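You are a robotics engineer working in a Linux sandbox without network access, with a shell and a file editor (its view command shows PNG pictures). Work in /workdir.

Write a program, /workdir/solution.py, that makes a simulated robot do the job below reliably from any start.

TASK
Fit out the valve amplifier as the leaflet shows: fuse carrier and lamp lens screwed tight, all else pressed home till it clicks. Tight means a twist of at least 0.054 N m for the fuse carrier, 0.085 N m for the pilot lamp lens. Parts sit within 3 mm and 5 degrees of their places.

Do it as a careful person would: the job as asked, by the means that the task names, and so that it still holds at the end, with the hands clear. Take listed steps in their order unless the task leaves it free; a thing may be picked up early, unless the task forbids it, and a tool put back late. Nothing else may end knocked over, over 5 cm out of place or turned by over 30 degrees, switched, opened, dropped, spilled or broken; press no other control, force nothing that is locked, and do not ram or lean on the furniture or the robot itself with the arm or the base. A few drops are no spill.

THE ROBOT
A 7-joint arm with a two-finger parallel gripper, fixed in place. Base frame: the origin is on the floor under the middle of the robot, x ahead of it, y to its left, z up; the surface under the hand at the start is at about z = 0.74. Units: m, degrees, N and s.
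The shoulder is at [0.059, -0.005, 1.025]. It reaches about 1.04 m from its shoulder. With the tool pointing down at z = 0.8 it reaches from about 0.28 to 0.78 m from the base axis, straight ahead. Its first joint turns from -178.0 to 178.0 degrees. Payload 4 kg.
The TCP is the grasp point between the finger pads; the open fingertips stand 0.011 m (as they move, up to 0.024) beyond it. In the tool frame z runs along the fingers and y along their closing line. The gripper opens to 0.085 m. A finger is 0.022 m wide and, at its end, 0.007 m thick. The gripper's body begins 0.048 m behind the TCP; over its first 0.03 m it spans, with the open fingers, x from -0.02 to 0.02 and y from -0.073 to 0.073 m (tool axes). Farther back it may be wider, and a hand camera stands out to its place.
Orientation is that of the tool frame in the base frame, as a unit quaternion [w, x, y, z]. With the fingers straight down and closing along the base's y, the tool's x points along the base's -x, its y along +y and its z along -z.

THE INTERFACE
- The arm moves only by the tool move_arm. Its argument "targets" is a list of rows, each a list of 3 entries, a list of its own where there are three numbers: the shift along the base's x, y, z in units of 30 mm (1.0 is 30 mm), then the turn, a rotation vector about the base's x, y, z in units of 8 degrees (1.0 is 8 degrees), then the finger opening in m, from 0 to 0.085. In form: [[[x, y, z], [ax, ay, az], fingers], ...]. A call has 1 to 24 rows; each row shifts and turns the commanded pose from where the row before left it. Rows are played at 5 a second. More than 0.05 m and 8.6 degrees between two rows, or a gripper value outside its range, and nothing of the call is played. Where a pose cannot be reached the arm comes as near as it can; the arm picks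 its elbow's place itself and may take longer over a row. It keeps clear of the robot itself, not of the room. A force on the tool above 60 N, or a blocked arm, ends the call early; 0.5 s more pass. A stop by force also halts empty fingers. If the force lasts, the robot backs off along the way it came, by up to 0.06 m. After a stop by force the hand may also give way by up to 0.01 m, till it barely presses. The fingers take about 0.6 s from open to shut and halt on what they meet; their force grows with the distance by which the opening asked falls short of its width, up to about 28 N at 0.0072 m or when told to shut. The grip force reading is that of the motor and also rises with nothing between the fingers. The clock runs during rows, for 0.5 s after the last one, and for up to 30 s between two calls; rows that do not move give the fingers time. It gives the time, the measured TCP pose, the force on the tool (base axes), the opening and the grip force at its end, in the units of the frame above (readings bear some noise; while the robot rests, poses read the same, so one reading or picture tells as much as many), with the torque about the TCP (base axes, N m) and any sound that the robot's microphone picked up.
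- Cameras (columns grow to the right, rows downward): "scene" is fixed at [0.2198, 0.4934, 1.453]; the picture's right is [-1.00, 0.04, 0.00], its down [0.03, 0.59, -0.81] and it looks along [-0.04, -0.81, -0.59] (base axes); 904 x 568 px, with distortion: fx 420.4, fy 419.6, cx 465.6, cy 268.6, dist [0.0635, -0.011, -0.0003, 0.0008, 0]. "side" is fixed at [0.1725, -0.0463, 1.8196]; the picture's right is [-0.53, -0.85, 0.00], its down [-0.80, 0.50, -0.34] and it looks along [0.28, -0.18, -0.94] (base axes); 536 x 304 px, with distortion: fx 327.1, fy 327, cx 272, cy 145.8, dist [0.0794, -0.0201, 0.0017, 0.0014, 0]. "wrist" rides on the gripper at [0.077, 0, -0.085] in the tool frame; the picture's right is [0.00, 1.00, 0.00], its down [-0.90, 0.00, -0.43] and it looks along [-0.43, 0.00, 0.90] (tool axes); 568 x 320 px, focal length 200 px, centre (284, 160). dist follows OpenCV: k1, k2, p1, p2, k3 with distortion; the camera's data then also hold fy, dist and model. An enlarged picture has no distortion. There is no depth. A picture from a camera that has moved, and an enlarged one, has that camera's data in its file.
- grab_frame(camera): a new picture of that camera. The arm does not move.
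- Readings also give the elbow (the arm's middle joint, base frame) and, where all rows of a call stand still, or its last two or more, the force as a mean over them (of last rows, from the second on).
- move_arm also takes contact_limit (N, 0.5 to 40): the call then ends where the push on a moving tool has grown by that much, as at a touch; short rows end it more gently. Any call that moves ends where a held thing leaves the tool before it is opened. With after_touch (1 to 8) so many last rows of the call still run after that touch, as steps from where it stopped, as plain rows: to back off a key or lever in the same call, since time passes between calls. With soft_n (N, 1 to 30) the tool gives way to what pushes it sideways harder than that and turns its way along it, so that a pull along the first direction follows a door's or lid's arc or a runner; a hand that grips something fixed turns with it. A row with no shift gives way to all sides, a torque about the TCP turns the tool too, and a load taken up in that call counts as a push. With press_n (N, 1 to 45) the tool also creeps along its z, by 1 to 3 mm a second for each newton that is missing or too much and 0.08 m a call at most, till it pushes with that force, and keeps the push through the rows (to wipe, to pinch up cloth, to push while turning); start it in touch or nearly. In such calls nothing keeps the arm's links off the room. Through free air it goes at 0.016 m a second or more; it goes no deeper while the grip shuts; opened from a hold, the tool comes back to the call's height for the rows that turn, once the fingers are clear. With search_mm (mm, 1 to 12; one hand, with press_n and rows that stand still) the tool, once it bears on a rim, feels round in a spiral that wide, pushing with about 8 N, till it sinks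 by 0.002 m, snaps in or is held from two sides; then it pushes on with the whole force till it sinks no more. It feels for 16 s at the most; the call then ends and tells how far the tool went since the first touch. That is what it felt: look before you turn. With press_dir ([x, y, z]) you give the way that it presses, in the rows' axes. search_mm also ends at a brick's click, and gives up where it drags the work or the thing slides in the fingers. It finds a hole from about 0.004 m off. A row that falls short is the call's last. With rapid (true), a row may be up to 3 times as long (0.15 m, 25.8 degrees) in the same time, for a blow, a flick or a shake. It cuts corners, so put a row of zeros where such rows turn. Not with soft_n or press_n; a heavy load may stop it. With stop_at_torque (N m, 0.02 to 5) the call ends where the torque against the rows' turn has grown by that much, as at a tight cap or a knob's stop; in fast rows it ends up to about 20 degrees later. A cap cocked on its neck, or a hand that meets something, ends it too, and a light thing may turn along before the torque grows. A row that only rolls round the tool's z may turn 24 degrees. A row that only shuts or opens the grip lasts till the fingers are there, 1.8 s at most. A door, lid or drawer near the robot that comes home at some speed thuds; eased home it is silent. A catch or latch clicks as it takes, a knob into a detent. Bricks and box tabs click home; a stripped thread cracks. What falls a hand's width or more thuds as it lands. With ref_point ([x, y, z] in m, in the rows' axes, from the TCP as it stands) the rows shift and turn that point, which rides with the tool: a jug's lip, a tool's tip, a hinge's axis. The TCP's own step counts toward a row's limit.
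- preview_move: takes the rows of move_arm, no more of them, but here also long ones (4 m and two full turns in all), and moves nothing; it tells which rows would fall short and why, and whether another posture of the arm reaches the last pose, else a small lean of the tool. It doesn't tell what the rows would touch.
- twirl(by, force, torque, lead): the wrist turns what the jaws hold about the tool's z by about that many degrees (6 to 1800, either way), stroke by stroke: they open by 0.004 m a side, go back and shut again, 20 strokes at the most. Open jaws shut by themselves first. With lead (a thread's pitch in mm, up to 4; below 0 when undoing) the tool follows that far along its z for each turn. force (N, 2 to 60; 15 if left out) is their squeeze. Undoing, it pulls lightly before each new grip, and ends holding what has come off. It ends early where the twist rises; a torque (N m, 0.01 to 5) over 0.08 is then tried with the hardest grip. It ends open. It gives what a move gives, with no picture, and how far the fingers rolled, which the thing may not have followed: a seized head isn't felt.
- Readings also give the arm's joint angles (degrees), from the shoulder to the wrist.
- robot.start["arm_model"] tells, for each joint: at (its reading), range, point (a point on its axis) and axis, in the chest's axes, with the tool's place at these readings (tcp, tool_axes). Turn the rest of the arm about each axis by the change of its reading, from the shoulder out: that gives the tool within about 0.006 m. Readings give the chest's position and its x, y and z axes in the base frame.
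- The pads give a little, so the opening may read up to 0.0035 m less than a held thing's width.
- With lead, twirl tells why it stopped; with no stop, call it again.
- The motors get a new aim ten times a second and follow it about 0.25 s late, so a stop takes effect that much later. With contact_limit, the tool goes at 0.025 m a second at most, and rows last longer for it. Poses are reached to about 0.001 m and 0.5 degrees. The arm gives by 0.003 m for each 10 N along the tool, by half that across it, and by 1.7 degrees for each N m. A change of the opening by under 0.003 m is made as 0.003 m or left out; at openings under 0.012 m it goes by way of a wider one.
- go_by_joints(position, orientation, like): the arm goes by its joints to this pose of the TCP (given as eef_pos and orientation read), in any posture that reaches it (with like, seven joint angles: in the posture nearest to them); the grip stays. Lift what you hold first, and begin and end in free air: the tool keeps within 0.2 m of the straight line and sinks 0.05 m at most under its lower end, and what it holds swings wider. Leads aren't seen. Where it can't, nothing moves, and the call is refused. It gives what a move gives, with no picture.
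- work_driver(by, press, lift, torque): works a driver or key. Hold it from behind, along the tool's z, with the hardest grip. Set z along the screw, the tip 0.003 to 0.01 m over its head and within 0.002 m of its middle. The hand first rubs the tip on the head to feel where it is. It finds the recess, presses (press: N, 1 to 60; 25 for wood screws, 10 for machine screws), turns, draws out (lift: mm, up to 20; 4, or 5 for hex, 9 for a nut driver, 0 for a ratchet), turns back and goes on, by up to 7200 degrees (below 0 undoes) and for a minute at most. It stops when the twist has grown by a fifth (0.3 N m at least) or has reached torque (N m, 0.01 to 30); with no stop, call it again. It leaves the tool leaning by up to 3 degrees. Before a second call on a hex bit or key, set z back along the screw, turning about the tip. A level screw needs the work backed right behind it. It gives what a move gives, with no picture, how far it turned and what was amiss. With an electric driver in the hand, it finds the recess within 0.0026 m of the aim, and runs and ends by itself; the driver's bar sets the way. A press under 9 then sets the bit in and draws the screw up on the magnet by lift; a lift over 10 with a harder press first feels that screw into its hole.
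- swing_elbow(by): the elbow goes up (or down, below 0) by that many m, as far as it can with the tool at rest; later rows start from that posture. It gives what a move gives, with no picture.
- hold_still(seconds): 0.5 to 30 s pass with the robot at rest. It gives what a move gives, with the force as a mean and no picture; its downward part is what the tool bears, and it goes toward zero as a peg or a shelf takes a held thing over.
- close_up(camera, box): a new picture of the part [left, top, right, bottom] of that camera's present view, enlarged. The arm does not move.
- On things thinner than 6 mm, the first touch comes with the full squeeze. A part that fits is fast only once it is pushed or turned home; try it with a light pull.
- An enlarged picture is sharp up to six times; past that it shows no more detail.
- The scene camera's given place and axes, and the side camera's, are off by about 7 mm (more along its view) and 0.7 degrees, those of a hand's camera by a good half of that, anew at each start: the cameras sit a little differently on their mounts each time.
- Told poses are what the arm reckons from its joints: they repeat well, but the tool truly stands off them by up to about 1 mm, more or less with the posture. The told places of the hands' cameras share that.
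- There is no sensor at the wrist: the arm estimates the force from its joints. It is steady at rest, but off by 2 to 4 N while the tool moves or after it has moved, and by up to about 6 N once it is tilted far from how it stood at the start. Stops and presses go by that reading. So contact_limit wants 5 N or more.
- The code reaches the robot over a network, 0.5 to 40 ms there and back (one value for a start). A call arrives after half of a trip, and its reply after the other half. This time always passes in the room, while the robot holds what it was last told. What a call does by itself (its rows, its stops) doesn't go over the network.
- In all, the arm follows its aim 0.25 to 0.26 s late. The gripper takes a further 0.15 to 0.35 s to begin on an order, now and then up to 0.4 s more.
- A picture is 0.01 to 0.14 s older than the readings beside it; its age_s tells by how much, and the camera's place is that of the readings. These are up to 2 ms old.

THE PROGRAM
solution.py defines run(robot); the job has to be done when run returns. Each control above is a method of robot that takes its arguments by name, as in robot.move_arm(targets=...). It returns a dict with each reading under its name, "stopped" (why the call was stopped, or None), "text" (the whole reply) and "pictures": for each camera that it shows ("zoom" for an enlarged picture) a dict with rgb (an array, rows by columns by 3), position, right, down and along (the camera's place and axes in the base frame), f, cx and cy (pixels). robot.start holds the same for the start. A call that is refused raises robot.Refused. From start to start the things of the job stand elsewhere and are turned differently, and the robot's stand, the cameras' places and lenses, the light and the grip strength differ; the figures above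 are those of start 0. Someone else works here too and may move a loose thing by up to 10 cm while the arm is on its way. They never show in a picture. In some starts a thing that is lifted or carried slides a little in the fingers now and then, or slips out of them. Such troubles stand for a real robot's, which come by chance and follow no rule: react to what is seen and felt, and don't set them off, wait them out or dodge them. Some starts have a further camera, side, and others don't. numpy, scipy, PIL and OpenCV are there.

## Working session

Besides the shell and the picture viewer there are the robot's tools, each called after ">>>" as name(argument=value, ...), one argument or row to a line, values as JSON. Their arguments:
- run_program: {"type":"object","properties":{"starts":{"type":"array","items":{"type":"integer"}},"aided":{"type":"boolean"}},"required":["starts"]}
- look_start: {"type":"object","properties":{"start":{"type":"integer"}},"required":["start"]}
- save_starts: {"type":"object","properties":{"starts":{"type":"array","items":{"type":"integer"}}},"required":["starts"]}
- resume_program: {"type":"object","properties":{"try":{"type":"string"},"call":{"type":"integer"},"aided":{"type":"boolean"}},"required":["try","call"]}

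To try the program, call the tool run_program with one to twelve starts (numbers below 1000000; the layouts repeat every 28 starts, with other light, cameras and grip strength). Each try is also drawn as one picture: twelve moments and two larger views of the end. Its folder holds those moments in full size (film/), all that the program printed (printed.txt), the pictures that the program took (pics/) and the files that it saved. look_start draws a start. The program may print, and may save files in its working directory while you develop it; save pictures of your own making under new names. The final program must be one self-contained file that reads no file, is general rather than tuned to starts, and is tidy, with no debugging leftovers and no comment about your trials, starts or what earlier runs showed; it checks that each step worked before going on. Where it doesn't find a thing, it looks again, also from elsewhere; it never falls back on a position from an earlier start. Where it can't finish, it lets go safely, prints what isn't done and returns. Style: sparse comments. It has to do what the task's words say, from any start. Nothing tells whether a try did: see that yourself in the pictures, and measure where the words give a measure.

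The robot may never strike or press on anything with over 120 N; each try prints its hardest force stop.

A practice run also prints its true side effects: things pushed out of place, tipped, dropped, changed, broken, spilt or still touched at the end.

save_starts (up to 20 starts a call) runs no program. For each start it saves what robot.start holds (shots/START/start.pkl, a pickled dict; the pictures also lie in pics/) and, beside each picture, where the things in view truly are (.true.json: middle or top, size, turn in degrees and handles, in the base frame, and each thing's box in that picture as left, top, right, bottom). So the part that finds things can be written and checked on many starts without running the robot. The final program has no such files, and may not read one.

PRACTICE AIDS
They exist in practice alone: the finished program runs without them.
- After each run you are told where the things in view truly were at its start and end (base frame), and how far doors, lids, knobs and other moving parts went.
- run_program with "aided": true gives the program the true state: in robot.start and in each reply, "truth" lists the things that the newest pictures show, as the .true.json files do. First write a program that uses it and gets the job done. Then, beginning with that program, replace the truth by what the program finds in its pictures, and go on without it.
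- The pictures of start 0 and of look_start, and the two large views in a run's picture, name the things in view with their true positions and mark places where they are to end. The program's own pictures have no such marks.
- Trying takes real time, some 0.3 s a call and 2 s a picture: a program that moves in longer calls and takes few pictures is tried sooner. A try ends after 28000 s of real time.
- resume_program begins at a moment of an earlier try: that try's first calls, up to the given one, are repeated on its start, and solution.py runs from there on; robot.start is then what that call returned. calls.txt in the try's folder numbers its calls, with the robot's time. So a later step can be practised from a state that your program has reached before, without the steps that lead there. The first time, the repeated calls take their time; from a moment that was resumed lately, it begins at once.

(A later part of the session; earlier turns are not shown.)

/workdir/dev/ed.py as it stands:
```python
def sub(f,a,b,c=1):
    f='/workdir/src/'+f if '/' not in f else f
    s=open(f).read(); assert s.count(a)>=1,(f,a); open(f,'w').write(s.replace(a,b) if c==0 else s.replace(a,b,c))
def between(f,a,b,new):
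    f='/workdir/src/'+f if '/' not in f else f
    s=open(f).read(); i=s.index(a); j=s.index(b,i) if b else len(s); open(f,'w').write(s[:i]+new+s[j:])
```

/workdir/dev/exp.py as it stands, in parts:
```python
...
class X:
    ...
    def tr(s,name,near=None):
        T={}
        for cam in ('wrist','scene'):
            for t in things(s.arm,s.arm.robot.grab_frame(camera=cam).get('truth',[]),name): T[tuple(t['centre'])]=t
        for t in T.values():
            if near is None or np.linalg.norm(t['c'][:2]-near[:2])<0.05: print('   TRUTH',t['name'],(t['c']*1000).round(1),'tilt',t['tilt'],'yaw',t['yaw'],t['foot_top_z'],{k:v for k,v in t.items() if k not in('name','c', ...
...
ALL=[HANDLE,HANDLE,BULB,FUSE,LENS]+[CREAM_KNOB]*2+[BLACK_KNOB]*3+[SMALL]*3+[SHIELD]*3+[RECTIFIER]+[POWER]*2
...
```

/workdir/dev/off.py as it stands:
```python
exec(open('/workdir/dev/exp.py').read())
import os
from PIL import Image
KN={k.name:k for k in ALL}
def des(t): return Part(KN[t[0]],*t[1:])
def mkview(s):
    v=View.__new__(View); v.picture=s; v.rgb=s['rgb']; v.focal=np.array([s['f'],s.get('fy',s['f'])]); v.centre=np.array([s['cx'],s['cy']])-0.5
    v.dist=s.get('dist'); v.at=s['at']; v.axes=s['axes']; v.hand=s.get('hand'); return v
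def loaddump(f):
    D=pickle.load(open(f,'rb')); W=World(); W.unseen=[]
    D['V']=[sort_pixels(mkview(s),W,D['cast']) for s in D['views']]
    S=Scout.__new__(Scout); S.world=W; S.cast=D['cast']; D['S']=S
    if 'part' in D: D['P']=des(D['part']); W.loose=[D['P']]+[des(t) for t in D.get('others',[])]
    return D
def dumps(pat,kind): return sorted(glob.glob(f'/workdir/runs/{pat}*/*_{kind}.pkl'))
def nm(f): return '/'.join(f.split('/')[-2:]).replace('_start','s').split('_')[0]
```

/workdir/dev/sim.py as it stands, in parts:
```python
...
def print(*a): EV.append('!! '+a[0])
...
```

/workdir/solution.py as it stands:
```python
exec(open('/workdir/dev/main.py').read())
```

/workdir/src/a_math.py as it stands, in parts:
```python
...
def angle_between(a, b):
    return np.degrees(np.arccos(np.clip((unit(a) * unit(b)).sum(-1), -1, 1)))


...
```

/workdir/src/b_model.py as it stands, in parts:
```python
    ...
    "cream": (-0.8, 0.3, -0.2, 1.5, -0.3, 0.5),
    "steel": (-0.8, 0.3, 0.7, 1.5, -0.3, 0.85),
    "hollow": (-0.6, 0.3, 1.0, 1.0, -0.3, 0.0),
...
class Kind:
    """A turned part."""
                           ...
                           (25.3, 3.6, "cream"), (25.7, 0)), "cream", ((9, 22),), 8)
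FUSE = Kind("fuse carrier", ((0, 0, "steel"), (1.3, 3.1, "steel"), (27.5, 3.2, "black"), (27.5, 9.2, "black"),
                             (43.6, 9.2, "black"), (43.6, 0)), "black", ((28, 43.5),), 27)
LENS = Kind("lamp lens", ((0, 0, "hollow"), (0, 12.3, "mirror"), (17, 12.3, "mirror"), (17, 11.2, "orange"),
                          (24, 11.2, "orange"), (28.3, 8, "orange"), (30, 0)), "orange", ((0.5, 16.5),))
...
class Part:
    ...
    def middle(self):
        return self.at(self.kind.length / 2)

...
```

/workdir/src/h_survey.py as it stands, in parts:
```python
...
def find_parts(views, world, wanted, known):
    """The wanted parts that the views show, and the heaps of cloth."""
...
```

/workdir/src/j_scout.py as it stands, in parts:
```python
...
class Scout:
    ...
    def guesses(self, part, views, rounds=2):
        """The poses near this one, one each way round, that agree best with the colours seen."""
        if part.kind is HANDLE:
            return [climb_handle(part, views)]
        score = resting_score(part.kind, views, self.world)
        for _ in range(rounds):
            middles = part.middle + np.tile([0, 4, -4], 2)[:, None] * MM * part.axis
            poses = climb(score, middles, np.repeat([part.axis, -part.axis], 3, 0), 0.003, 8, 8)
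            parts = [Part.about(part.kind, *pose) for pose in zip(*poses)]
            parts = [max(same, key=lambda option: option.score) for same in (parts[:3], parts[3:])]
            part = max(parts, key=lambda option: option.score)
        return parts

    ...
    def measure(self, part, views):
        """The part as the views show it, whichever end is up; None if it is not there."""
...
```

```bash
cd /workdir && ls runs/*/*_survey.pkl | wc -l; ls runs/*/*_survey.pkl | tr '\n' ' '; ls data; ls data/0; cat dev/t27.py; cat dev/ed.py; cat dev/load.py; cat dev/build.py; ls dev
```

```text
66
runs/015_start10/003_survey.pkl runs/015_start10/006_survey.pkl runs/015_start10/009_survey.pkl runs/015_start10/012_survey.pkl runs/015_start10/015_survey.pkl runs/015_start10/018_survey.pkl runs/015_start10/045_survey.pkl runs/015_start10/076_survey.pkl runs/015_start10/079_survey.pkl runs/015_start10/082_survey.pkl runs/015_start10/091_survey.pkl runs/015_start10/098_survey.pkl runs/015_start10/099_survey.pkl runs/016_start0/011_survey.pkl runs/016_start2/013_survey.pkl runs/016_start8/011_survey.pkl runs/017_start11/001_survey.pkl runs/017_start13/007_survey.pkl runs/017_start13/008_survey.pkl runs/017_start3/001_survey.pkl runs/017_start4/018_survey.pkl runs/017_start4/059_survey.pkl runs/017_start5/001_survey.pkl runs/017_start5/035_survey.pkl runs/017_start5/065_survey.pkl runs/017_start6/046_survey.pkl runs/017_start6/086_survey.pkl runs/017_start6/089_survey.pkl runs/017_start6/095_survey.pkl runs/017_start6/098_survey.pkl runs/017_start6/101_survey.pkl runs/017_start7/001_survey.pkl runs/017_start7/055_survey.pkl runs/018_start1/001_survey.pkl runs/018_start10/001_survey.pkl runs/018_start2/001_survey.pkl runs/018_start2/011_survey.pkl runs/018_start28/001_survey.pkl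 runs/018_start28/019_survey.pkl runs/018_start31/001_survey.pkl runs/018_start32/001_survey.pkl runs/018_start33/001_survey.pkl runs/018_start33/058_survey.pkl runs/018_start33/077_survey.pkl runs/018_start33/084_survey.pkl runs/018_start33/085_survey.pkl runs/018_start33/090_survey.pkl runs/018_start33/092_survey.pkl runs/018_start34/001_survey.pkl runs/018_start35/001_survey.pkl runs/018_start35/018_survey.pkl runs/018_start39/001_survey.pkl runs/018_start41/001_survey.pkl runs/018_start41/014_survey.pkl runs/018_start41/021_survey.pkl runs/018_start41/022_survey.pkl runs/018_start41/027_survey.pkl runs/018_start41/030_survey.pkl runs/018_start41/031_survey.pkl runs/018_start41/033_survey.pkl runs/018_start41/036_survey.pkl runs/018_start41/038_survey.pkl runs/018_start41/067_survey.pkl runs/018_start9/001_survey.pkl runs/018_start9/007_survey.pkl runs/018_start9/034_survey.pkl 0
1
10
12
13
2
4
6
8
9
cal.pkl
found.pkl
heap.pkl
shots.pkl
truth.pkl
exec(open('/workdir/dev/off.py').read())
WRONG={'017s0/057','017s3/052','017s5/060','017s8/061','017s4/051','017s4/054','017s4/055','017s4/058','017s4/060','017s4/061'}
import re
k,n=int(sys.argv[2]),int(sys.argv[3])
for f in dumps(sys.argv[1],'examine')[k::n]:
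    D=pickle.load(open(f,'rb'))
    if len(sys.argv)>4 and not re.search(sys.argv[4],D['part'][0]): continue
    num=int(f.split('/')[-1][:3]); line=[l for l in open(os.path.dirname(f)+'/log.txt') if f'examine #{num} ' in l][0]
    m=re.search(r'az +(-?\d+) tilt +([\d.]+)',line); was=slant(float(m[1]),float(m[2]))*(-1 if nm(f) in WRONG else 1)
    D=loaddump(f); S,P,V=D['S'],D['P'],D['V']; t0=time.time(); rows=[]
    for g in S.guesses(P,V):
        sh=S.refine(g,V,S.others(P)); e=END_TESTS[P.kind](sh,V) if P.kind in END_TESTS else 0
        rows.append((sh.axis@was>0,g.score,sh.score,e,sh))
    rows.sort(key=lambda r:not r[0]); a=rows[0]; tr=D.get('truth')
    s=f"{nm(f):10s} {P.kind.name[:11]:11s} t{angle_between(a[4].axis,UP):4.0f} {'LOST' if 'LOST' in line else ''} reg {a[1]:.2f} edge {a[2]:.2f} end {a[3]:.2f}"
    if len(rows)>1: b=rows[1]; s+=f" | d reg {a[1]-b[1]:.2f} edge {a[2]-b[2]:.2f} end {a[3]-b[3]:.2f} M {a[1]-b[1]+2*(a[2]-b[2])+(a[3]-b[3]):.2f}"
    if tr: s+=f" err {np.linalg.norm(a[4].middle-tr['c'])*1000:.1f}"
    print(s,flush=True)
def sub(f,a,b,c=1):
    f='/workdir/src/'+f if '/' not in f else f
    s=open(f).read(); assert s.count(a)>=1,(f,a); open(f,'w').write(s.replace(a,b) if c==0 else s.replace(a,b,c))
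def between(f,a,b,new):
    f='/workdir/src/'+f if '/' not in f else f
    s=open(f).read(); i=s.index(a); j=s.index(b,i) if b else len(s); open(f,'w').write(s[:i]+new+s[j:])
import glob,pickle,time,sys
for _f in sorted(glob.glob('/workdir/src/*.py')): exec(compile(open(_f).read(),_f,'exec'))
np.set_printoptions(precision=4,suppress=True,linewidth=170)
sys.path.insert(0,'/workdir/dev')
from mont import mont
class Fake:
    Refused=KeyError
    def __init__(s,start): s.start=start
def start_of(n): return pickle.load(open(f'/workdir/shots/{n}/start.pkl','rb'))
def truth_of(n):
    import json
    seen={}
    for f in glob.glob(f'/workdir/shots/{n}/pics/*.true.json'):
        for t in json.load(open(f))['things']: seen[(t['name'],tuple(t['centre']))]=t
    return list(seen.values())
import glob,sys
s=''.join(open(f).read().rstrip('\n')+'\n\n\n' for f in sorted(glob.glob('/workdir/src/*.py'))).rstrip('\n')+'\n'
open(sys.argv[1] if len(sys.argv)>1 else '/workdir/solution.py','w').write(s)
L
S
__pycache__
ba0.py
build.py
cal0.pkl
cal1.pkl
cal10.pkl
cal12.pkl
cal13.pkl
cal2.pkl
cal4.pkl
cal6.pkl
cal8.pkl
cal9.pkl
cfg.json
ed.py
exp.py
hooks.py
lib0.py
load.py
main.py
meas.py
meas2.py
mont.py
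off.py
sim.py
stub.sh
t1.py
t10.py
t11.py
t12.py
t13.py
t14.py
t15.py
t16.py
t17.py
t18.py
t19.py
t2.py
t20.py
t21.py
t22.py
t23.py
t24.py
t25.py
t26.py
t27.py
t28.py
t29.py
t3.py
t4.py
t5.py
t6.py
t7.py
t8.py
t9.py
t_cal.py
t_cov.py
t_ik.py
t_lay.py
tile.py
```

```bash
cd /workdir && grep -h "examine.*fuse" runs/018_*/log.txt | cut -c1-170 | head -70
```

```text
  examine #6 fuse carrie [387.1  45.7 777.2] az -169 tilt   8.4 sc 0.31 err [ 1.5 -0.  -0.7] tilt 8.4/0 moved [ 0.5 -0.7 -0. ] 4
  examine #6 fuse carrie [384.9  45.1 776.7] az  -27 tilt   0.0 sc 0.40 err [-1.   1.5 -1.1] tilt 0.0/0 moved [-0.6 -1.7 -0.5] 4
  examine #6 fuse carrie [456.8 -59.9 749.8] az  179 tilt  90.4 sc 0.30 err [ 0.9 -0.5  1.1] tilt 90.4/90 moved [0.4 0.1 0.9] 1
  examine #8 fuse carrie [ 401.2 -292.   749.1] az  -90 tilt  89.6 sc 0.36 err [ 1.1 -1.4  0.3] tilt 89.6/90 moved [ 0.8 -2.2 -0.5] 0
  examine #10 LOST fuse carrie [ 401.2 -292.   749.1] az  -90 tilt  89.6 sc 0.36 err [ -6.6 -92.6  -0.7] tilt 89.6/90
  examine #12 fuse carrie [ 408.6 -200.2  749.3] az  -92 tilt  91.2 sc 0.26 err [ 0.8 -0.8 -0.5] tilt 91.2/90 moved [ 0.5 -1.5 -1.3] 4
  examine #15 fuse carrie [122.1  66.1 805.9] az -136 tilt   0.0 sc 0.42 err [ 0.8 -0.9 -0.8] tilt 0.0/0 moved [ 0.2 -1.  -3.2] 0
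  examine #6 fuse carrie [ 388.  -193.7  761.6] az   -8 tilt 161.7 sc 0.12 err [ -44.1 -189.7    5.9] tilt 161.7/111 moved [-1.9  0.7  0.2] 18
  examine #8 fuse carrie [ 387.9 -193.3  761.2] az  -13 tilt 163.1 sc 0.13 err [ -44.3 -189.3    5.5] tilt 163.1/111 moved [-0.9  1.1 -0.3] 2
  examine #10 fuse carrie [ 406.7 -274.7  750. ] az  120 tilt  98.5 sc 0.12 err [ -25.4 -270.8   -5.8] tilt 98.5/111 moved [  7.2 -14.4  -5.9] 172
  examine #13 fuse carrie [118.9  66.7 804.6] az    5 tilt  11.4 sc 0.20 err [-313.2   70.6   48.9] tilt 11.4/111 moved [-2.6 -0.8 -4.3] 11
  examine #14 fuse carrie [123.1  67.1 805.3] az  100 tilt   0.0 sc 0.20 err [-309.    71.    49.6] tilt 0.0/111 moved [4.2 0.4 0.7] 11
  examine #16 fuse carrie [125.6  67.2 805. ] az  157 tilt  13.4 sc 0.22 err [-306.5   71.2   49.3] tilt 13.4/110 moved [ 5.1  0.7 -0.3] 12
  examine #6 fuse carrie [445.6  11.7 749.4] az  -51 tilt  92.5 sc 0.23 err [2.  0.7 0.5] tilt 92.5/90 moved [ 0.1  0.  -0.9] 2
  examine #9 fuse carrie [122.5  65.2 806.7] az  -90 tilt   0.0 sc 0.39 err [ 2.9  1.3 -0.3] tilt 0.0/0 moved [ 2.1 -0.3 -2.2] 1
  examine #6 fuse carrie [453.8 104.4 747.6] az  -65 tilt  90.0 sc 0.27 err [-0.7 -1.  -0.7] tilt 90.0/90 moved [ 1.5 -1.3 -1.8] 2
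  examine #9 fuse carrie [121.8  66.  805.4] az  -21 tilt   0.0 sc 0.33 err [-1.8  0.1 -0.9] tilt 0.0/0 moved [-2.1 -0.9 -1.2] 1
  examine #6 fuse carrie [456.6  23.2 748.8] az   62 tilt  93.4 sc 0.25 err [-1.9  1.9  0.3] tilt 93.4/90 moved [1.3 0.6 0.2] 4
  examine #8 fuse carrie [-201.8 -289.9  741.7] az -121 tilt  89.0 sc 0.20 err [-2.3  1.1 -6.9] tilt 89.0/90 moved [-1.4  1.1 -6.5] 1
  examine #9 fuse carrie [-200.6 -290.1  747.6] az -120 tilt  87.7 sc 0.19 err [-1.1  0.8 -0.9] tilt 87.7/90 moved [ 1.2 -0.3  6. ] 1
  examine #12 fuse carrie [122.9  65.8 806.3] az   46 tilt   0.0 sc 0.26 err [-2.   0.9 -0.3] tilt 0.0/0 moved [-0.8 -0.2 -1.1] 1
  examine #6 fuse carrie [236.4 109.7 762.4] az  -46 tilt  90.8 sc 0.24 err [ 0.7  0.9 -0.6] tilt 90.8/90 moved [ 0.1  0.6 -0.2] 2
  examine #9 fuse carrie [236.2 109.5 762.8] az  -46 tilt  89.8 sc 0.27 err [ 0.5  0.8 -0.2] tilt 89.8/90 moved [-0.2 -0.1  0.4] 1
  examine #11 fuse carrie [ 400.8 -289.   749.4] az  -90 tilt  92.2 sc 0.29 err [1.  1.1 0.4] tilt 92.2/90 moved [1.  1.4 0.7] 2
  examine #14 fuse carrie [121.8  66.3 805.9] az -171 tilt   0.0 sc 0.38 err [ 0.6  1.4 -1.1] tilt 0.0/0 moved [ 0.5  0.7 -0.4] 1
  examine #6 fuse carrie [383.6  45.3 777.9] az  179 tilt   0.0 sc 0.35 err [ 0.7  1.5 -0. ] tilt 0.0/0 moved [-2.6 -1.1  0.5] 3
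  examine #9 fuse carrie [122.   66.  805.4] az -170 tilt   4.4 sc 0.31 err [ 2.2  1.1 -1.6] tilt 4.4/0 moved [ 1.9 -0.1 -1.4] 4
  examine #6 fuse carrie [430.9  55.5 756.1] az  -28 tilt 112.5 sc 0.27 err [ 0.8 -1.8 -0.9] tilt 112.5/113 moved [ 0.9 -1.2  1.3] 6
  examine #8 fuse carrie [-299.4 -288.   749. ] az  -89 tilt  88.6 sc 0.29 err [ 0.3 -1.9 -0.1] tilt 88.6/90 moved [0.8 2.1 0.3] 2
  examine #11 fuse carrie [121.1  66.  805.4] az  -12 tilt   0.0 sc 0.37 err [ 0.  -0.6 -1.6] tilt 0.0/0 moved [-0.3 -1.8 -3.8] 1
  examine #6 fuse carrie [466.9  15.5 747.1] az   89 tilt  86.8 sc 0.15 err [  0.6 -25.8  -2.2] tilt 86.8/90 moved [17.7  2.9 -0.7] 141
  examine #8 fuse carrie [-253.2 -283.1  747.2] az -146 tilt  86.6 sc 0.15 err [23.8 15.3 -1.1] tilt 86.6/90 moved [-2.5  7.1  0.1] 5
  examine #11 fuse carrie [122.2  66.  804. ] az   72 tilt   0.0 sc 0.30 err [  0.2  -0.2 -27.4] tilt 0.0/180 moved [ 0.8 -0.5  0.7] 1
  examine #13 LOST fuse carrie [-250.5 -295.1  749.2] az  -90 tilt  90.0 sc 0.30 err [-376.  -364.8  -82.1] tilt 90.0/180
  examine #15 fuse carrie [126.4  70.9 830.6] az -117 tilt 180.0 sc 0.31 err [ 0.9  1.1 -0.8] tilt 180.0/180 moved [ 1.8 -2.  -1.5] 19
  examine #17 fuse carrie [127.1  72.7 830.2] az -124 tilt 180.0 sc 0.28 err [ 0.9  0.8 -1.1] tilt 180.0/180 moved [ 1.4  0.4 -0. ] 0
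  examine #19 fuse carrie [122.4  66.1 824.4] az   40 tilt 180.0 sc 0.11 err [   6.  -103.4   63.1] tilt 180.0/180 moved [-4.5 -7.4 -5.8] 0
  examine #23 fuse carrie [ 264.2 -226.5  762.5] az   -3 tilt 169.9 sc 0.11 err [ 147.9 -396.     1.2] tilt 169.9/180 moved [-0.7  0.8  1. ] 10
  examine #25 fuse carrie [ 302.7 -289.5  745.8] az  -90 tilt  74.6 sc 0.10 err [ 186.3 -459.   -15.5] tilt 74.6/180 moved [ 2.9  2.5 -3.7] 15
  examine #28 fuse carrie [123.4  67.3 796.8] az -138 tilt   8.5 sc 0.15 err [   7.1 -102.2   35.5] tilt 8.5/180 moved [ 1.7  1.2 -6.1] 2
  examine #32 fuse carrie [ 96.6  -8.1 809.8] az  -18 tilt  94.4 sc 0.10 err [ -19.7 -177.6   48.4] tilt 94.4/180 moved [-8.7  6.3 -0.8] 20
  examine #34 fuse carrie [122.2  66.6 797. ] az  157 tilt   0.0 sc 0.17 err [   5.8 -102.9   35.7] tilt 0.0/180 moved [-0.4  1.2 -5.6] 9
  examine #35 LOST fuse carrie [122.2  66.6 797. ] az  157 tilt   0.0 sc 0.17 err [   5.8 -102.9   35.7] tilt 0.0/180
  examine #37 LOST fuse carrie [122.2  66.6 797. ] az  157 tilt   0.0 sc 0.17 err [   5.8 -102.9   35.7] tilt 0.0/180
  examine #6 LOST fuse carrie [461.   -7.7 749.6] az  152 tilt  92.0 sc 0.59 err [  1.7 -36.8  -0.4] tilt 92.0/90
  examine #8 fuse carrie [458.8  28.2 749.3] az  134 tilt  89.7 sc 0.26 err [-0.5 -0.9 -0.7] tilt 89.7/90 moved [-0.5  0.8 -0.2] 3
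  examine #10 fuse carrie [-100.5 -232.2  749.3] az -119 tilt  92.1 sc 0.26 err [-1.1 -1.3  0.3] tilt 92.1/90 moved [-0.5 -2.3  0.6] 3
  examine #13 fuse carrie [122.5  65.6 806.6] az  -89 tilt   0.0 sc 0.37 err [-0.3 -0.4 -0.4] tilt 0.0/0 moved [-0.2 -1.8 -2.8] 1
```

```bash
cd /workdir && cat > dev/t30.py <<'E'
exec(open('/workdir/dev/off.py').read())
import re
k,n=int(sys.argv[2]),int(sys.argv[3])
for f in dumps(sys.argv[1],'examine')[k::n]:
    D=pickle.load(open(f,'rb'))
    if not re.search(sys.argv[4],D['part'][0]): continue
    D=loaddump(f); S,P,V=D['S'],D['P'],D['V']; tr=D.get('truth')
    G=S.guesses(P,V); m=S.measure(P,V)
    s=f"{nm(f):10s} {P.kind.name[:6]} reg {max(g.score for g in G):.2f}/{min(g.score for g in G):.2f} "
    if m is not None:
        s+=f"edge {m.score:.2f} tilt {angle_between(m.axis,UP):.0f}"
        if tr: s+=f"/{tr['tilt']} err {((m.middle-tr['c'])*1000).round(1)}"
    else: s+='NONE'
    print(s,flush=True)
E
(python3 dev/t30.py 01[678] 0 2 fuse > tmp/f0a.txt &  python3 dev/t30.py 01[678] 1 2 fuse > tmp/f0b.txt; wait)
python3 - <<'E'
exec(open('/workdir/dev/ed.py').read())
between('b_model.py','FUSE = Kind(','LENS = Kind(','''FUSE = Kind("fuse carrier", ((0, 0, "pins"), (1.3, 3.1, "pins"), (5, 3.2, "ceramic"), (22.5, 3.2, "pins"),
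                             (27.5, 3.2, "black"), (27.5, 9.2, "black"), (43.6, 9.2, "black"), (43.6, 0)),
            "ceramic", ((28, 43.5),), 27)
'''.replace('"pins"','"steel"'))
sub('b_model.py','''    "steel": (''','''    "ceramic": (-0.8, 0.9, 0.0, 0.9, -0.5, 0.0),
    "steel": (''')
sub('j_scout.py','''            middles = part.middle + np.tile([0, 4, -4], 2)[:, None] * MM * part.axis
''','''            shifts = np.array([0, 4, -4, 0, 4, -4 if part.kind is not FUSE else FUSE.peg / MM])
            middles = part.middle + shifts[:, None] * MM * part.axis
''')
E
(python3 dev/t30.py 01[678] 0 2 fuse > tmp/f1a.txt &  python3 dev/t30.py 01[678] 1 2 fuse > tmp/f1b.txt; wait)
paste <(cat tmp/f0[ab].txt | sort) <(cat tmp/f1[ab].txt | sort | cut -c18-) | column -t -s$'\t'
```

```text
bash: column: command not found
```

```bash
cd /workdir && cat > dev/cmp.py <<'E'
import sys,glob
A,B=(sorted(l.rstrip() for f in glob.glob(f'/workdir/tmp/{p}[ab].txt') for l in open(f)) for p in sys.argv[1:3])
for a,b in zip(A,B): print(f'{a:78s}|{b[17:]}')
E
python3 dev/cmp.py f0 f1
```

```text
016s0/005  fuse c reg 0.67/-0.09 edge 0.30 tilt 111/111 err [-0.8 -1.2  0.2]  | reg 0.66/0.03 edge 0.29 tilt 112/111 err [-0.7 -1.2  0.4]
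016s0/007  fuse c reg 0.68/0.02 edge 0.36 tilt 90/90 err [ 0.3 -1.5 -0.3]     | reg 0.63/0.03 edge 0.32 tilt 91/90 err [ 0.3 -1.6 -0.2]
016s0/010  fuse c reg 0.67/0.14 edge 0.36 tilt 0                              | reg 0.43/0.19 edge 0.35 tilt 0
016s0/012  fuse c reg 0.70/-0.34 edge 0.13 tilt 169/0 err [ 267.  -259.4  -45.5]| reg 0.23/-0.37 edge 0.11 tilt 169/0 err [ 266.9 -259.5  -45.4]
016s2/005  fuse c reg 0.66/0.05 edge 0.33 tilt 90/90 err [ 0.6 -0.7 -0.1]     | reg 0.63/-0.07 edge 0.31 tilt 90/90 err [ 0.6 -0.7 -0.2]
016s2/007  fuse c reg 0.68/0.41 edge 0.34 tilt 93/90 err [ 0.6 -0.5  0.7]     | reg 0.67/0.00 edge 0.32 tilt 92/90 err [ 0.6 -0.7  0.5]
016s2/008  fuse c reg 0.68/0.19 edge 0.28 tilt 94/90 err [ 0.9 -0.3  1. ]     | reg 0.66/-0.03 edge 0.27 tilt 90/90 err [ 0.8 -1.  -0.1]
016s2/009  fuse c reg 0.66/0.32 edge 0.26 tilt 93/90 err [ 0.8 -0.3  0.6]     | reg 0.66/-0.02 edge 0.24 tilt 91/90 err [ 0.7 -0.5  0.5]
016s2/012  fuse c reg 0.68/0.19 edge 0.34 tilt 0                              | reg 0.43/0.23 edge 0.36 tilt 5
016s2/014  fuse c reg 0.67/-0.19 edge 0.14 tilt 180/0 err [ 335.3 -226.6  -42.9]| reg 0.21/-0.37 edge 0.13 tilt 160/0 err [ 333.1 -226.4  -45.2]
016s6/005  fuse c reg 0.67/-0.10 edge 0.28 tilt 90/90 err [ 1.2 -0.4 -0.9]    | reg 0.60/-0.00 edge 0.26 tilt 90/90 err [ 1.2 -0.5 -0.7]
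016s6/008  fuse c reg 0.67/0.01 edge 0.28 tilt 90/90 err [ 1.  -0.6 -0.4]     | reg 0.60/0.01 edge 0.27 tilt 90/90 err [ 1.  -0.6 -0.5]
016s6/010  fuse c reg 0.70/0.27 edge 0.31 tilt 90/90 err [ 1.2 -0.2 -0.4]     | reg 0.66/-0.01 edge 0.28 tilt 92/90 err [ 1.2 -0.2 -0.2]
016s6/011  fuse c reg 0.68/0.27 edge 0.29 tilt 92/90 err [ 1.2 -0.3 -0.5]     | reg 0.65/0.02 edge 0.27 tilt 92/90 err [ 1.2 -0.3 -0.6]
016s6/012  fuse c reg 0.69/0.30 edge 0.32 tilt 90/90 err [ 1.1 -0.4 -0.8]     | reg 0.66/-0.00 edge 0.29 tilt 90/90 err [ 1.1 -0.4 -0.7]
016s6/013  fuse c reg 0.69/0.29 edge 0.29 tilt 93/90 err [ 1.  -0.3 -0.3]     | reg 0.66/0.02 edge 0.28 tilt 93/90 err [ 1.  -0.3 -0.2]
016s6/014  fuse c reg 0.69/0.33 edge 0.29 tilt 90/90 err [ 1.  -0.4 -0.4]     | reg 0.66/0.04 edge 0.27 tilt 92/90 err [ 1.  -0.4 -0. ]
016s6/015  fuse c reg 0.69/0.42 edge 0.27 tilt 90/90 err [ 1.1 -0.4 -0.7]     | reg 0.65/0.01 edge 0.25 tilt 90/90 err [ 1.1 -0.4 -0.6]
016s6/016  fuse c reg 0.69/0.31 edge 0.27 tilt 92/90 err [ 1.  -0.3 -0.3]     | reg 0.66/0.02 edge 0.25 tilt 92/90 err [ 1.  -0.3 -0.3]
016s8/005  fuse c reg 0.71/-0.20 edge 0.27 tilt 92/90 err [ 1.6 -0.2  0. ]    | reg 0.68/-0.00 edge 0.25 tilt 92/90 err [ 1.7 -0.2  0. ]
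016s8/007  fuse c reg 0.65/-0.01 edge 0.27 tilt 90/90 err [ 1.1  0.3 -0.1]    | reg 0.60/-0.01 edge 0.25 tilt 89/90 err [ 1.1  0.3 -0.2]
016s8/010  fuse c reg 0.68/0.09 edge 0.38 tilt 0                              | reg 0.43/0.21 edge 0.37 tilt 0
016s8/012  fuse c reg 0.62/0.14 edge 0.09 tilt 147/0 err [ 200.8 -232.5  -49.2]| reg 0.22/-0.02 edge 0.08 tilt 145/0 err [ 200.6 -232.2  -49.4]
016s8/014  fuse c reg 0.63/-0.21 edge 0.08 tilt 175/0 err [ 204.2 -229.5  -47.8]| reg 0.21/-0.10 edge 0.06 tilt 180/0 err [ 203.7 -228.8  -47.4]
017s0/005  fuse c reg 0.68/-0.08 edge 0.31 tilt 112/111 err [-0.5 -1.2  0.5]  | reg 0.64/0.03 edge 0.30 tilt 112/111 err [-0.5 -1.2  0.3]
017s0/007  fuse c reg 0.71/0.31 edge 0.31 tilt 92/90 err [-0.2 -1.2 -0.2]     | reg 0.66/0.01 edge 0.30 tilt 87/90 err [ 0.3 -1.9 -2.6]
017s0/010  fuse c reg 0.68/0.07 edge 0.40 tilt 0/0 err [-0.1 -0.9 -0.7]       | reg 0.43/0.21 edge 0.40 tilt 0/0 err [-0.2 -0.9 -0.7]
017s11/006 fuse c reg 0.68/0.07 edge 0.28 tilt 114/113 err [1.5 0.6 0.4]      | reg 0.66/0.03 edge 0.26 tilt 114/113 err [1.5 0.6 0.3]
017s11/008 fuse c reg 0.65/-0.06 edge 0.32 tilt 92/90 err [1.6 1.6 0.4]       | reg 0.63/0.04 edge 0.31 tilt 92/90 err [1.7 1.6 0.4]
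017s11/011 fuse c reg 0.66/0.13 edge 0.30 tilt 0/0 err [ 0.8  1.  -0.2]       | reg 0.42/0.18 edge 0.30 tilt 0/0 err [ 0.9  1.  -0.1]
017s12/005 fuse c reg 0.67/0.07 edge 0.25 tilt 91/90 err [ 3.9 -2.3 -3.1]     | reg 0.63/-0.06 edge 0.24 tilt 91/90 err [ 4.  -2.4 -3.3]
017s12/007 fuse c reg 0.69/0.28 edge 0.31 tilt 90/90 err [ 1.4 -1.8 -0.5]     | reg 0.67/-0.02 edge 0.29 tilt 89/90 err [ 1.3 -1.9 -0.8]
017s12/010 fuse c reg 0.67/0.17 edge 0.30 tilt 0/0 err [ 3.  -0.7 -1.6]       | reg 0.42/0.23 edge 0.30 tilt 0/0 err [ 3.1 -0.7 -1.6]
017s13/005 fuse c reg 0.73/-0.07 edge 0.33 tilt 91/90 err [1.2 1.1 0.6]       | reg 0.66/0.02 edge 0.31 tilt 90/90 err [1.3 1.  0.4]
017s13/009 fuse c reg 0.74/-0.19 edge 0.34 tilt 90/90 err [1.1 1.  0.7]       | reg 0.69/0.01 edge 0.32 tilt 89/90 err [1.2 1.  0.5]
017s13/011 fuse c reg 0.68/0.36 edge 0.32 tilt 88/90 err [ 1.   0.5 -0.3]     | reg 0.62/0.01 edge 0.31 tilt 88/90 err [ 1.   0.5 -0.3]
017s13/014 fuse c reg 0.70/0.20 edge 0.45 tilt 0/0 err [ 0.9  0.8 -0.2]       | reg 0.45/0.27 edge 0.45 tilt 0/0 err [ 0.9  0.8 -0.3]
017s3/006  fuse c reg 0.74/0.15 edge 0.34 tilt 89/90 err [ 1.3 -0.6 -0.5]     | reg 0.68/-0.00 edge 0.32 tilt 89/90 err [ 1.3 -0.6 -0.5]
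017s3/009  fuse c reg 0.69/0.13 edge 0.45 tilt 0/0 err [ 1.3  0.2 -1. ]       | reg 0.44/0.27 edge 0.45 tilt 0/0 err [ 1.3  0.1 -0.9]
017s4/005  fuse c reg 0.72/0.37 edge 0.26 tilt 90/90 err [-0.5 -1.7  1. ]     | reg 0.60/0.02 edge 0.24 tilt 90/90 err [-0.5 -1.7  1. ]
017s4/008  fuse c reg 0.67/0.21 edge 0.36 tilt 0/0 err [-1.  -1.5 -1.6]       | reg 0.42/0.24 edge 0.36 tilt 0/0 err [-1.  -1.5 -1.7]
017s5/006  fuse c reg 0.73/-0.01 edge 0.30 tilt 91/90 err [1.4 1.4 0.1]       | reg 0.70/0.04 edge 0.29 tilt 91/90 err [1.4 1.4 0. ]
017s5/008  fuse c reg 0.69/-0.03 edge 0.25 tilt 89/90 err [ 1.3  0.7 -1.5]    | reg 0.64/0.04 edge 0.24 tilt 89/90 err [ 1.3  0.8 -1.6]
017s5/011  fuse c reg 0.66/0.17 edge 0.27 tilt 0/0 err [ 1.1  0.4 -1.1]       | reg 0.42/0.21 edge 0.27 tilt 0/0 err [ 1.1  0.4 -1.1]
017s6/005  fuse c reg 0.68/-0.06 edge 0.28 tilt 90/90 err [ 1.1 -0.4 -0.9]    | reg 0.62/-0.01 edge 0.27 tilt 90/90 err [ 1.1 -0.3 -0.8]
017s6/008  fuse c reg 0.66/-0.06 edge 0.29 tilt 90/90 err [ 1.1 -0.5 -1.2]    | reg 0.60/0.01 edge 0.26 tilt 90/90 err [ 1.1 -0.4 -1.2]
017s6/010  fuse c reg 0.69/0.29 edge 0.31 tilt 92/90 err [0.9 0.1 0.4]        | reg 0.66/-0.01 edge 0.29 tilt 92/90 err [0.9 0.  0.3]
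017s6/012  fuse c reg 0.69/0.34 edge 0.26 tilt 92/90 err [ 0.9 -0.1  0.4]     | reg 0.66/0.01 edge 0.25 tilt 91/90 err [ 0.9 -0.2  0.3]
017s6/015  fuse c reg 0.71/0.23 edge 0.37 tilt 0/0 err [ 1.2 -0.  -0.6]       | reg 0.45/0.25 edge 0.36 tilt 0/0 err [ 1.1  0.  -0.7]
017s7/006  fuse c reg 0.73/-0.42 edge 0.39 tilt 0/0 err [ 0.  -0.8 -1.1]      | reg 0.48/0.23 edge 0.39 tilt 0/0 err [ 0.1 -0.8 -1. ]
017s7/009  fuse c reg 0.68/0.17 edge 0.45 tilt 0/0 err [ 0.3 -1.2 -1.3]       | reg 0.43/0.23 edge 0.45 tilt 0/0 err [ 0.2 -1.2 -1.3]
017s8/005  fuse c reg 0.71/-0.26 edge 0.28 tilt 89/90 err [ 2.  -0.2 -0.6]    | reg 0.68/0.01 edge 0.25 tilt 89/90 err [ 2.  -0.2 -0.7]
017s8/007  fuse c reg 0.69/-0.03 edge 0.29 tilt 90/90 err [ 1.8  0.1 -0.8]    | reg 0.65/0.03 edge 0.26 tilt 89/90 err [ 1.9  0.1 -1. ]
017s8/010  fuse c reg 0.66/0.24 edge 0.33 tilt 0/0 err [ 1.1 -0.3 -0.9]       | reg 0.41/0.20 edge 0.33 tilt 0/0 err [ 1.1 -0.3 -0.8]
018s1/006  fuse c reg 0.70/-0.42 edge 0.31 tilt 8/0 err [ 1.5 -0.  -0.7]      | reg 0.46/0.20 edge 0.32 tilt 0/0 err [-1.7 -0.4 -1.7]
018s10/006 fuse c reg 0.75/-0.14 edge 0.40 tilt 0/0 err [-1.   1.5 -1.1]      | reg 0.48/0.21 edge 0.40 tilt 0/0 err [-1.   1.5 -1.1]
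018s2/006  fuse c reg 0.67/-0.00 edge 0.30 tilt 90/90 err [ 0.9 -0.5  1.1]    | reg 0.62/-0.08 edge 0.27 tilt 91/90 err [ 1.  -0.6  1.2]
018s2/008  fuse c reg 0.68/0.30 edge 0.36 tilt 90/90 err [ 1.1 -1.4  0.3]     | reg 0.65/-0.02 edge 0.33 tilt 89/90 err [ 1.1 -1.4  0.3]
018s2/010  fuse c reg -0.87/-0.88 NONE                                        | reg -0.81/-0.82 NONE
018s2/012  fuse c reg 0.66/0.39 edge 0.26 tilt 91/90 err [ 0.8 -0.8 -0.5]     | reg 0.66/0.02 edge 0.24 tilt 91/90 err [ 0.8 -0.8 -0.5]
018s2/015  fuse c reg 0.65/0.17 edge 0.42 tilt 0/0 err [ 0.8 -0.9 -0.8]       | reg 0.42/0.26 edge 0.42 tilt 0/0 err [ 0.7 -0.9 -0.8]
018s28/006 fuse c reg 0.70/-0.40 edge 0.12 tilt 162/111 err [ -44.1 -189.7    5.9]| reg 0.24/-0.33 edge 0.10 tilt 161/111 err [ -44.1 -189.7    5.8]
018s28/008 fuse c reg 0.70/-0.35 edge 0.13 tilt 163/111 err [ -44.3 -189.3    5.5]| reg 0.22/-0.38 edge 0.10 tilt 169/111 err [ -41.7 -188.5    5.9]
018s28/010 fuse c reg 0.52/0.47 edge 0.12 tilt 98/111 err [ -25.4 -270.8   -5.8]| reg 0.13/0.13 edge 0.12 tilt 70/111 err [ -37.3 -248.5   -9.4]
018s28/013 fuse c reg 0.67/0.18 edge 0.20 tilt 11/111 err [-313.2   70.6   48.9]| reg 0.41/0.19 edge 0.21 tilt 10/111 err [-313.    70.4   48.9]
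018s28/014 fuse c reg 0.68/0.27 edge 0.20 tilt 0/111 err [-309.    71.    49.6]| reg 0.42/0.23 edge 0.20 tilt 0/111 err [-309.    71.    49.7]
018s28/016 fuse c reg 0.61/0.24 edge 0.22 tilt 13/110 err [-306.5   71.2   49.3]| reg 0.40/0.16 edge 0.21 tilt 11/110 err [-310.9   68.9   49.2]
018s31/006 fuse c reg 0.75/0.23 edge 0.23 tilt 93/90 err [2.  0.7 0.5]        | reg 0.67/0.04 edge 0.23 tilt 92/90 err [2.  0.7 0.4]
018s31/009 fuse c reg 0.67/0.08 edge 0.39 tilt 0/0 err [ 2.9  1.3 -0.3]       | reg 0.42/0.26 edge 0.39 tilt 0/0 err [ 2.9  1.2 -0.2]
018s32/006 fuse c reg 0.69/0.37 edge 0.27 tilt 90/90 err [-0.7 -1.  -0.7]     | reg 0.60/-0.04 edge 0.25 tilt 90/90 err [-0.7 -0.9 -0.6]
018s32/009 fuse c reg 0.70/0.16 edge 0.33 tilt 0/0 err [-1.8  0.1 -0.9]       | reg 0.45/0.23 edge 0.33 tilt 0/0 err [-1.7 -0.  -0.9]
018s33/006 fuse c reg 0.71/0.21 edge 0.25 tilt 93/90 err [-1.9  1.9  0.3]     | reg 0.67/0.01 edge 0.23 tilt 91/90 err [-1.8  2.2 -0.1]
018s33/008 fuse c reg 0.64/0.33 edge 0.20 tilt 89/90 err [-2.3  1.1 -6.9]     | reg 0.59/-0.00 edge 0.18 tilt 90/90 err [-2.1  1.4  0.1]
018s33/009 fuse c reg 0.68/0.29 edge 0.19 tilt 88/90 err [-1.1  0.8 -0.9]     | reg 0.62/0.05 edge 0.18 tilt 88/90 err [-1.1  0.7 -0.9]
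018s33/012 fuse c reg 0.74/0.26 edge 0.26 tilt 0/0 err [-2.   0.9 -0.3]       | reg 0.47/0.28 edge 0.26 tilt 0/0 err [-2.   0.7 -0.2]
018s34/006 fuse c reg 0.68/-0.05 edge 0.24 tilt 91/90 err [ 0.7  0.9 -0.6]    | reg 0.59/0.01 edge 0.22 tilt 91/90 err [ 0.7  0.9 -0.6]
018s34/009 fuse c reg 0.67/-0.06 edge 0.27 tilt 90/90 err [ 0.5  0.8 -0.2]    | reg 0.60/0.01 edge 0.26 tilt 90/90 err [ 0.5  0.8 -0.4]
018s34/011 fuse c reg 0.70/0.33 edge 0.29 tilt 92/90 err [1.  1.1 0.4]        | reg 0.64/-0.00 edge 0.27 tilt 89/90 err [ 0.9  0.7 -0.3]
018s34/014 fuse c reg 0.65/0.10 edge 0.38 tilt 0/0 err [ 0.6  1.4 -1.1]       | reg 0.42/0.21 edge 0.38 tilt 0/0 err [ 0.7  1.4 -1.1]
018s35/006 fuse c reg 0.69/-0.42 edge 0.35 tilt 0/0 err [ 0.7  1.5 -0. ]      | reg 0.45/0.22 edge 0.35 tilt 0/0 err [ 0.8  1.5 -0.1]
018s35/009 fuse c reg 0.66/0.19 edge 0.31 tilt 4/0 err [ 2.2  1.1 -1.6]       | reg 0.41/0.21 edge 0.30 tilt 0/0 err [ 1.2  1.  -1.9]
018s39/006 fuse c reg 0.71/-0.01 edge 0.27 tilt 113/113 err [ 0.8 -1.8 -0.9]  | reg 0.69/0.01 edge 0.26 tilt 113/113 err [ 0.8 -1.8 -0.8]
018s39/008 fuse c reg 0.67/0.24 edge 0.29 tilt 89/90 err [ 0.3 -1.9 -0.1]     | reg 0.64/-0.02 edge 0.27 tilt 90/90 err [ 0.3 -2.1 -0.3]
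018s39/011 fuse c reg 0.68/0.10 edge 0.37 tilt 0/0 err [ 0.  -0.6 -1.6]       | reg 0.43/0.22 edge 0.36 tilt 0/0 err [ 0.  -0.6 -1.6]
018s41/006 fuse c reg 0.46/-0.72 edge 0.15 tilt 87/90 err [  0.6 -25.8  -2.2] | reg 0.27/-0.02 edge 0.25 tilt 90/90 err [ 1.   1.3 -1.1]
018s41/008 fuse c reg 0.44/0.03 edge 0.15 tilt 87/90 err [23.8 15.3 -1.1]     | reg 0.58/-0.01 edge 0.21 tilt 91/90 err [ 1.4  0.6 -0.2]
018s41/011 fuse c reg 0.65/0.08 edge 0.30 tilt 0/180 err [  0.2  -0.2 -27.4]  | reg 0.41/0.35 edge 0.30 tilt 0/180 err [  0.2  -0.2 -27.4]
018s41/013 fuse c reg -0.87/-0.87 NONE                                        | reg -0.82/-0.82 NONE
018s41/015 fuse c reg 0.59/0.52 edge 0.31 tilt 180/180 err [ 0.9  1.1 -0.8]   | reg 0.39/0.37 edge 0.31 tilt 180/180 err [ 0.9  1.2 -0.9]
018s41/017 fuse c reg 0.61/0.56 edge 0.28 tilt 180/180 err [ 0.9  0.8 -1.1]   | reg 0.40/0.37 edge 0.31 tilt 0/180 err [  0.9   0.9 -28.6]
018s41/019 fuse c reg 0.24/-0.02 edge 0.11 tilt 180/180 err [   6.  -103.4   63.1]| reg -0.01/-0.08 NONE
018s41/023 fuse c reg 0.69/-0.27 edge 0.11 tilt 170/180 err [ 147.9 -396.     1.2]| reg 0.22/-0.36 edge 0.10 tilt 170/180 err [ 147.8 -396.     1.2]
018s41/025 fuse c reg 0.56/0.40 edge 0.10 tilt 75/180 err [ 186.3 -459.   -15.5]| reg 0.12/0.07 edge 0.10 tilt 87/180 err [ 189.7 -484.7  -14.6]
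018s41/028 fuse c reg 0.14/-0.06 edge 0.15 tilt 9/180 err [   7.1 -102.2   35.5]| reg 0.04/-0.09 NONE
018s41/032 fuse c reg 0.25/-0.05 edge 0.10 tilt 94/180 err [ -19.7 -177.6   48.4]| reg -0.00/-0.07 NONE
018s41/034 fuse c reg 0.18/0.00 edge 0.17 tilt 0/180 err [   5.8 -102.9   35.7]| reg 0.07/-0.05 NONE
018s41/035 fuse c reg 0.08/-0.93 NONE                                         | reg -0.02/-0.12 NONE
018s41/037 fuse c reg 0.04/-0.92 NONE                                         | reg -0.04/-0.13 NONE
018s9/006  fuse c reg -0.64/-0.66 NONE                                        | reg -0.20/-0.57 NONE
018s9/008  fuse c reg 0.71/-0.08 edge 0.26 tilt 90/90 err [-0.5 -0.9 -0.7]    | reg 0.64/0.07 edge 0.25 tilt 89/90 err [-0.5 -1.  -0.6]
018s9/010  fuse c reg 0.69/0.38 edge 0.26 tilt 92/90 err [-1.1 -1.3  0.3]     | reg 0.65/0.02 edge 0.24 tilt 92/90 err [-1.1 -1.4  0.2]
018s9/013  fuse c reg 0.72/0.20 edge 0.37 tilt 0/0 err [-0.3 -0.4 -0.4]       | reg 0.45/0.27 edge 0.37 tilt 0/0 err [-0.3 -0.5 -0.4]
```

```bash
cd /workdir && cat > dev/t20.py <<'E'
exec(open('/workdir/dev/off.py').read())
for f in sys.argv[1:]:
    D=loaddump(f); W=D['S'].world; W.fitted=[des(t) for t in D['fitted']]
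    wanted=[KN[k] for k in D['wanted']]
    if FUSE not in wanted: continue
    found,heaps=find_parts(D['V'],W,wanted,W.fitted)
    print(nm(f),len(found),len(wanted),'|',' '.join(f"{p.kind.name[0]}({p.middle[0]*1e3:.0f},{p.middle[1]*1e3:.0f},{p.middle[2]*1e3:.0f} t{angle_between(p.axis,UP):.0f} {p.score:.2f})" for p in sorted(found,key=lambda p:ALL.index(p.kind)) if p.kind in (FUSE,BLACK_KNOB)),flush=True)
E
F=($(ls runs/01[678]*/001_survey.pkl runs/016*/01?_survey.pkl runs/017_start13/00[78]_survey.pkl runs/018_start{2/011,28/019,41/014,41/021,41/022,41/027,9/007}_survey.pkl)); n=${#F[@]}; (python3 dev/t20.py ${F[@]:0:$((n/2))} > tmp/sa.txt & python3 dev/t20.py ${F[@]:$((n/2))} > tmp/sb.txt; wait); cat tmp/s[ab].txt
```

```text
016s0/011 18 18 | f(123,67,828 t177 0.26) b(148,-182,750 t3 0.53) b(455,-160,749 t1 0.53) b(390,-194,750 t2 0.53)
016s2/013 18 18 | f(123,66,803 t3 0.21) b(193,-188,749 t1 0.63) b(270,-184,750 t2 0.63) b(458,-160,749 t0 0.54)
016s8/011 18 18 | f(123,66,804 t4 0.24) b(323,-169,754 t61 0.65) b(239,-192,750 t2 0.61) b(232,-107,763 t1 0.58)
017s11/001 19 19 | f(431,56,757 t113 0.55) b(336,-192,749 t1 0.66) b(341,-232,750 t3 0.63) b(258,-178,750 t2 0.67)
017s13/007 17 18 | f(449,20,749 t92 0.59) b(217,-220,750 t1 0.58) b(265,-227,750 t2 0.60) b(351,-205,749 t2 0.57)
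017s13/008 18 18 | f(450,21,748 t81 0.61) b(216,-220,750 t3 0.54) b(350,-205,749 t1 0.51) b(265,-227,749 t1 0.53)
017s3/001 19 19 | f(446,11,749 t90 0.59) b(287,-175,749 t2 0.63) b(210,-144,764 t3 0.54) b(355,-204,750 t2 0.54)
017s5/001 19 19 | f(456,22,749 t92 0.60) b(264,-225,750 t2 0.62) b(321,-221,750 t4 0.61) b(449,-169,750 t4 0.58)
017s7/001 19 19 | f(387,46,777 t6 0.35) b(363,-175,750 t3 0.58) b(152,-142,764 t2 0.51) b(438,-168,750 t4 0.49)
018s1/001 19 19 | f(386,46,777 t6 0.33) b(257,-192,750 t102 0.53) b(292,-193,749 t0 0.51) b(383,-215,750 t2 0.45)
018s10/001 19 19 | f(385,47,777 t6 0.38) b(264,-170,749 t1 0.63) b(267,-214,749 t2 0.63) b(424,-225,749 t2 0.61)
018s2/001 19 19 | f(457,-60,749 t91 0.56) b(269,-184,750 t1 0.57) b(193,-188,750 t4 0.56) b(458,-160,750 t2 0.52)
018s2/011 18 18 | f(408,-199,750 t94 0.68) b(192,-187,749 t1 0.64) b(457,-160,749 t0 0.64) b(269,-184,750 t2 0.63)
018s28/001 19 19 | f(431,-4,757 t115 0.61) b(391,-194,750 t4 0.53) b(455,-160,750 t3 0.53) b(148,-183,750 t1 0.49)
018s28/019 17 18 | f(431,-5,757 t115 0.63) b(455,-159,749 t0 0.56) b(148,-182,749 t1 0.52)
018s31/001 19 19 | f(446,11,751 t96 0.62) b(287,-174,750 t4 0.67) b(354,-203,749 t1 0.58) b(210,-144,763 t1 0.55)
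018s32/001 19 19 | f(453,105,750 t92 0.57) b(351,-182,750 t3 0.56) b(248,-185,750 t1 0.55) b(448,-164,750 t3 0.46)
018s33/001 19 19 | f(455,22,750 t93 0.60) b(264,-225,750 t3 0.67) b(448,-169,749 t0 0.63) b(320,-221,750 t3 0.65)
018s34/001 19 19 | f(236,109,763 t86 0.56) b(183,-218,749 t1 0.51) b(240,-74,763 t0 0.46) b(315,-235,750 t2 0.55)
018s35/001 19 19 | f(386,47,777 t5 0.39) b(153,-141,763 t2 0.55) b(364,-175,750 t2 0.54) b(439,-167,749 t1 0.46)
018s39/001 19 19 | f(430,56,756 t112 0.55) b(337,-192,750 t2 0.57) b(259,-178,749 t1 0.61) b(341,-231,749 t2 0.54)
018s41/001 19 19 | f(449,12,749 t92 0.58) b(351,-205,749 t0 0.60) b(217,-220,750 t4 0.59) b(265,-228,749 t2 0.65)
018s41/014 18 18 | f(123,68,803 t14 0.22) b(350,-205,750 t3 0.60) b(217,-220,750 t3 0.57) b(265,-228,749 t1 0.57)
018s41/021 17 18 | b(217,-221,750 t2 0.57) b(350,-205,749 t1 0.55) b(264,-228,750 t4 0.60)
018s41/022 17 18 | b(217,-220,749 t0 0.62) b(265,-228,749 t2 0.59) b(350,-206,749 t2 0.58)
018s41/027 17 18 | b(351,-205,750 t4 0.61) b(217,-220,750 t3 0.60) b(303,-303,750 t101 0.54)
018s9/001 19 19 | f(461,-8,750 t92 0.63) b(376,-226,749 t1 0.67) b(143,-225,750 t2 0.60) b(228,-83,764 t3 0.51)
018s9/007 18 18 | f(459,27,750 t93 0.64) b(375,-226,750 t2 0.63) b(143,-225,750 t2 0.60) b(228,-83,763 t2 0.58)
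```

```bash
cd /workdir && for d in runs/018_*; do case $d in *28|*41) continue;; esac; echo $d; grep -n "PRINT\|clear_way" $d/log.txt | cut -c1-130; done; grep -v "^    c" runs/018_start41/log.txt | grep -A14 "seat 6" | cut -c1-170
```

```text
runs/018_start1
261:PRINT black knob, dial 4: no way to the seat of the black knob
runs/018_start10
runs/018_start2
129:PRINT fuse carrier, FUSE: a fuse carrier seems to have been moved
139:PRINT fuse carrier, FUSE: a fuse carrier is not where it was
runs/018_start31
478:PRINT (press_on)
runs/018_start32
308:PRINT cream knob, dial 5: a cream knob seems to have been moved
647:  clear_way
648:PRINT power valve, right 6V6: the power valve is out of the hand's reach
runs/018_start33
124:  clear_way
125:PRINT fuse carrier, FUSE: the fuse carrier is out of the hand's reach
459:PRINT valve shield, ECC83 1: a valve shield seems to have been moved
504:PRINT valve shield, ECC83 2: a valve shield is not where it was
707:PRINT power valve, right 6V6: the power valve slipped out
789:PRINT handle, left grommets: the handle slipped out
926:PRINT handle, right grommets: a handle is not where it was
runs/018_start34
99:  clear_way
721:PRINT handle, left grommets: a handle seems to have been moved
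runs/018_start35
181:PRINT cream knob, dial 1: the cream knob slipped out
612:PRINT (press_on)
runs/018_start39
runs/018_start9
100:PRINT fuse carrier, FUSE: a fuse carrier is not where it was
353:PRINT black knob, dial 4: the black knob slipped out
== seat 6 black knob dial 4 call 869 sim 2189 real 1985
  examine #55 black knob  [ 303.8 -303.3  749.2] az   91 tilt  97.2 sc 0.24 err [ 1.7  0.4 -0.1] tilt 97.2/97 moved [-0.   0.9 -0.7] 6
  take tilt  90 cam+ w 19 open 35 h 17 lean   7 cost 5.4 at [ 303.6 -293.2  769. ]
  confirm #56 region 0.48 off [-0.8  0.9  1.2] edge 0.28 off [-0.6 -0.7  0. ] err [ 1.7  0.4 -0.1] tilt 97.2/97
  put_down
  put at black knob  [ 100.5 -229.6  753.4] az  150 tilt  90.3 sc 0.24
  examine #57 black knob  [ 106.8 -231.5  746.6] az  149 tilt 100.9 sc 0.11 err [-1.5  1.4 -1.7] tilt 100.9/0 moved [ 6.4 -1.9 -6.8] 11
  clear_way
PRINT black knob, dial 4: the black knob is out of the hand's reach
  examine #58 black knob  [ 106.9 -231.5  746.7] az  167 tilt  96.1 sc 0.12 err [-1.5  1.4 -1.6] tilt 96.1/0 moved [0.  0.  0.1] 18
  take tilt  90 cam+ w 19 open 30 h 17 lean   6 cost 6.2 at [  97.5 -229.3  766.7]
  confirm #59 region 0.48 off [ 1.1 -1.3  3.4] edge 0.13 off [ 0.4 -0.8  0. ] err [-1.5  1.4 -1.6] tilt 96.1/0
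  put_down
  put at black knob  [  99.1 -229.4  747.4] az  150 tilt  90.0 sc 0.12
  examine #60 black knob  [ 100.  -229.3  746.5] az  173 tilt  89.2 sc 0.12 err [-1.3  0.8 -1.8] tilt 89.2/0 moved [ 0.9  0.1 -0.9] 23
```

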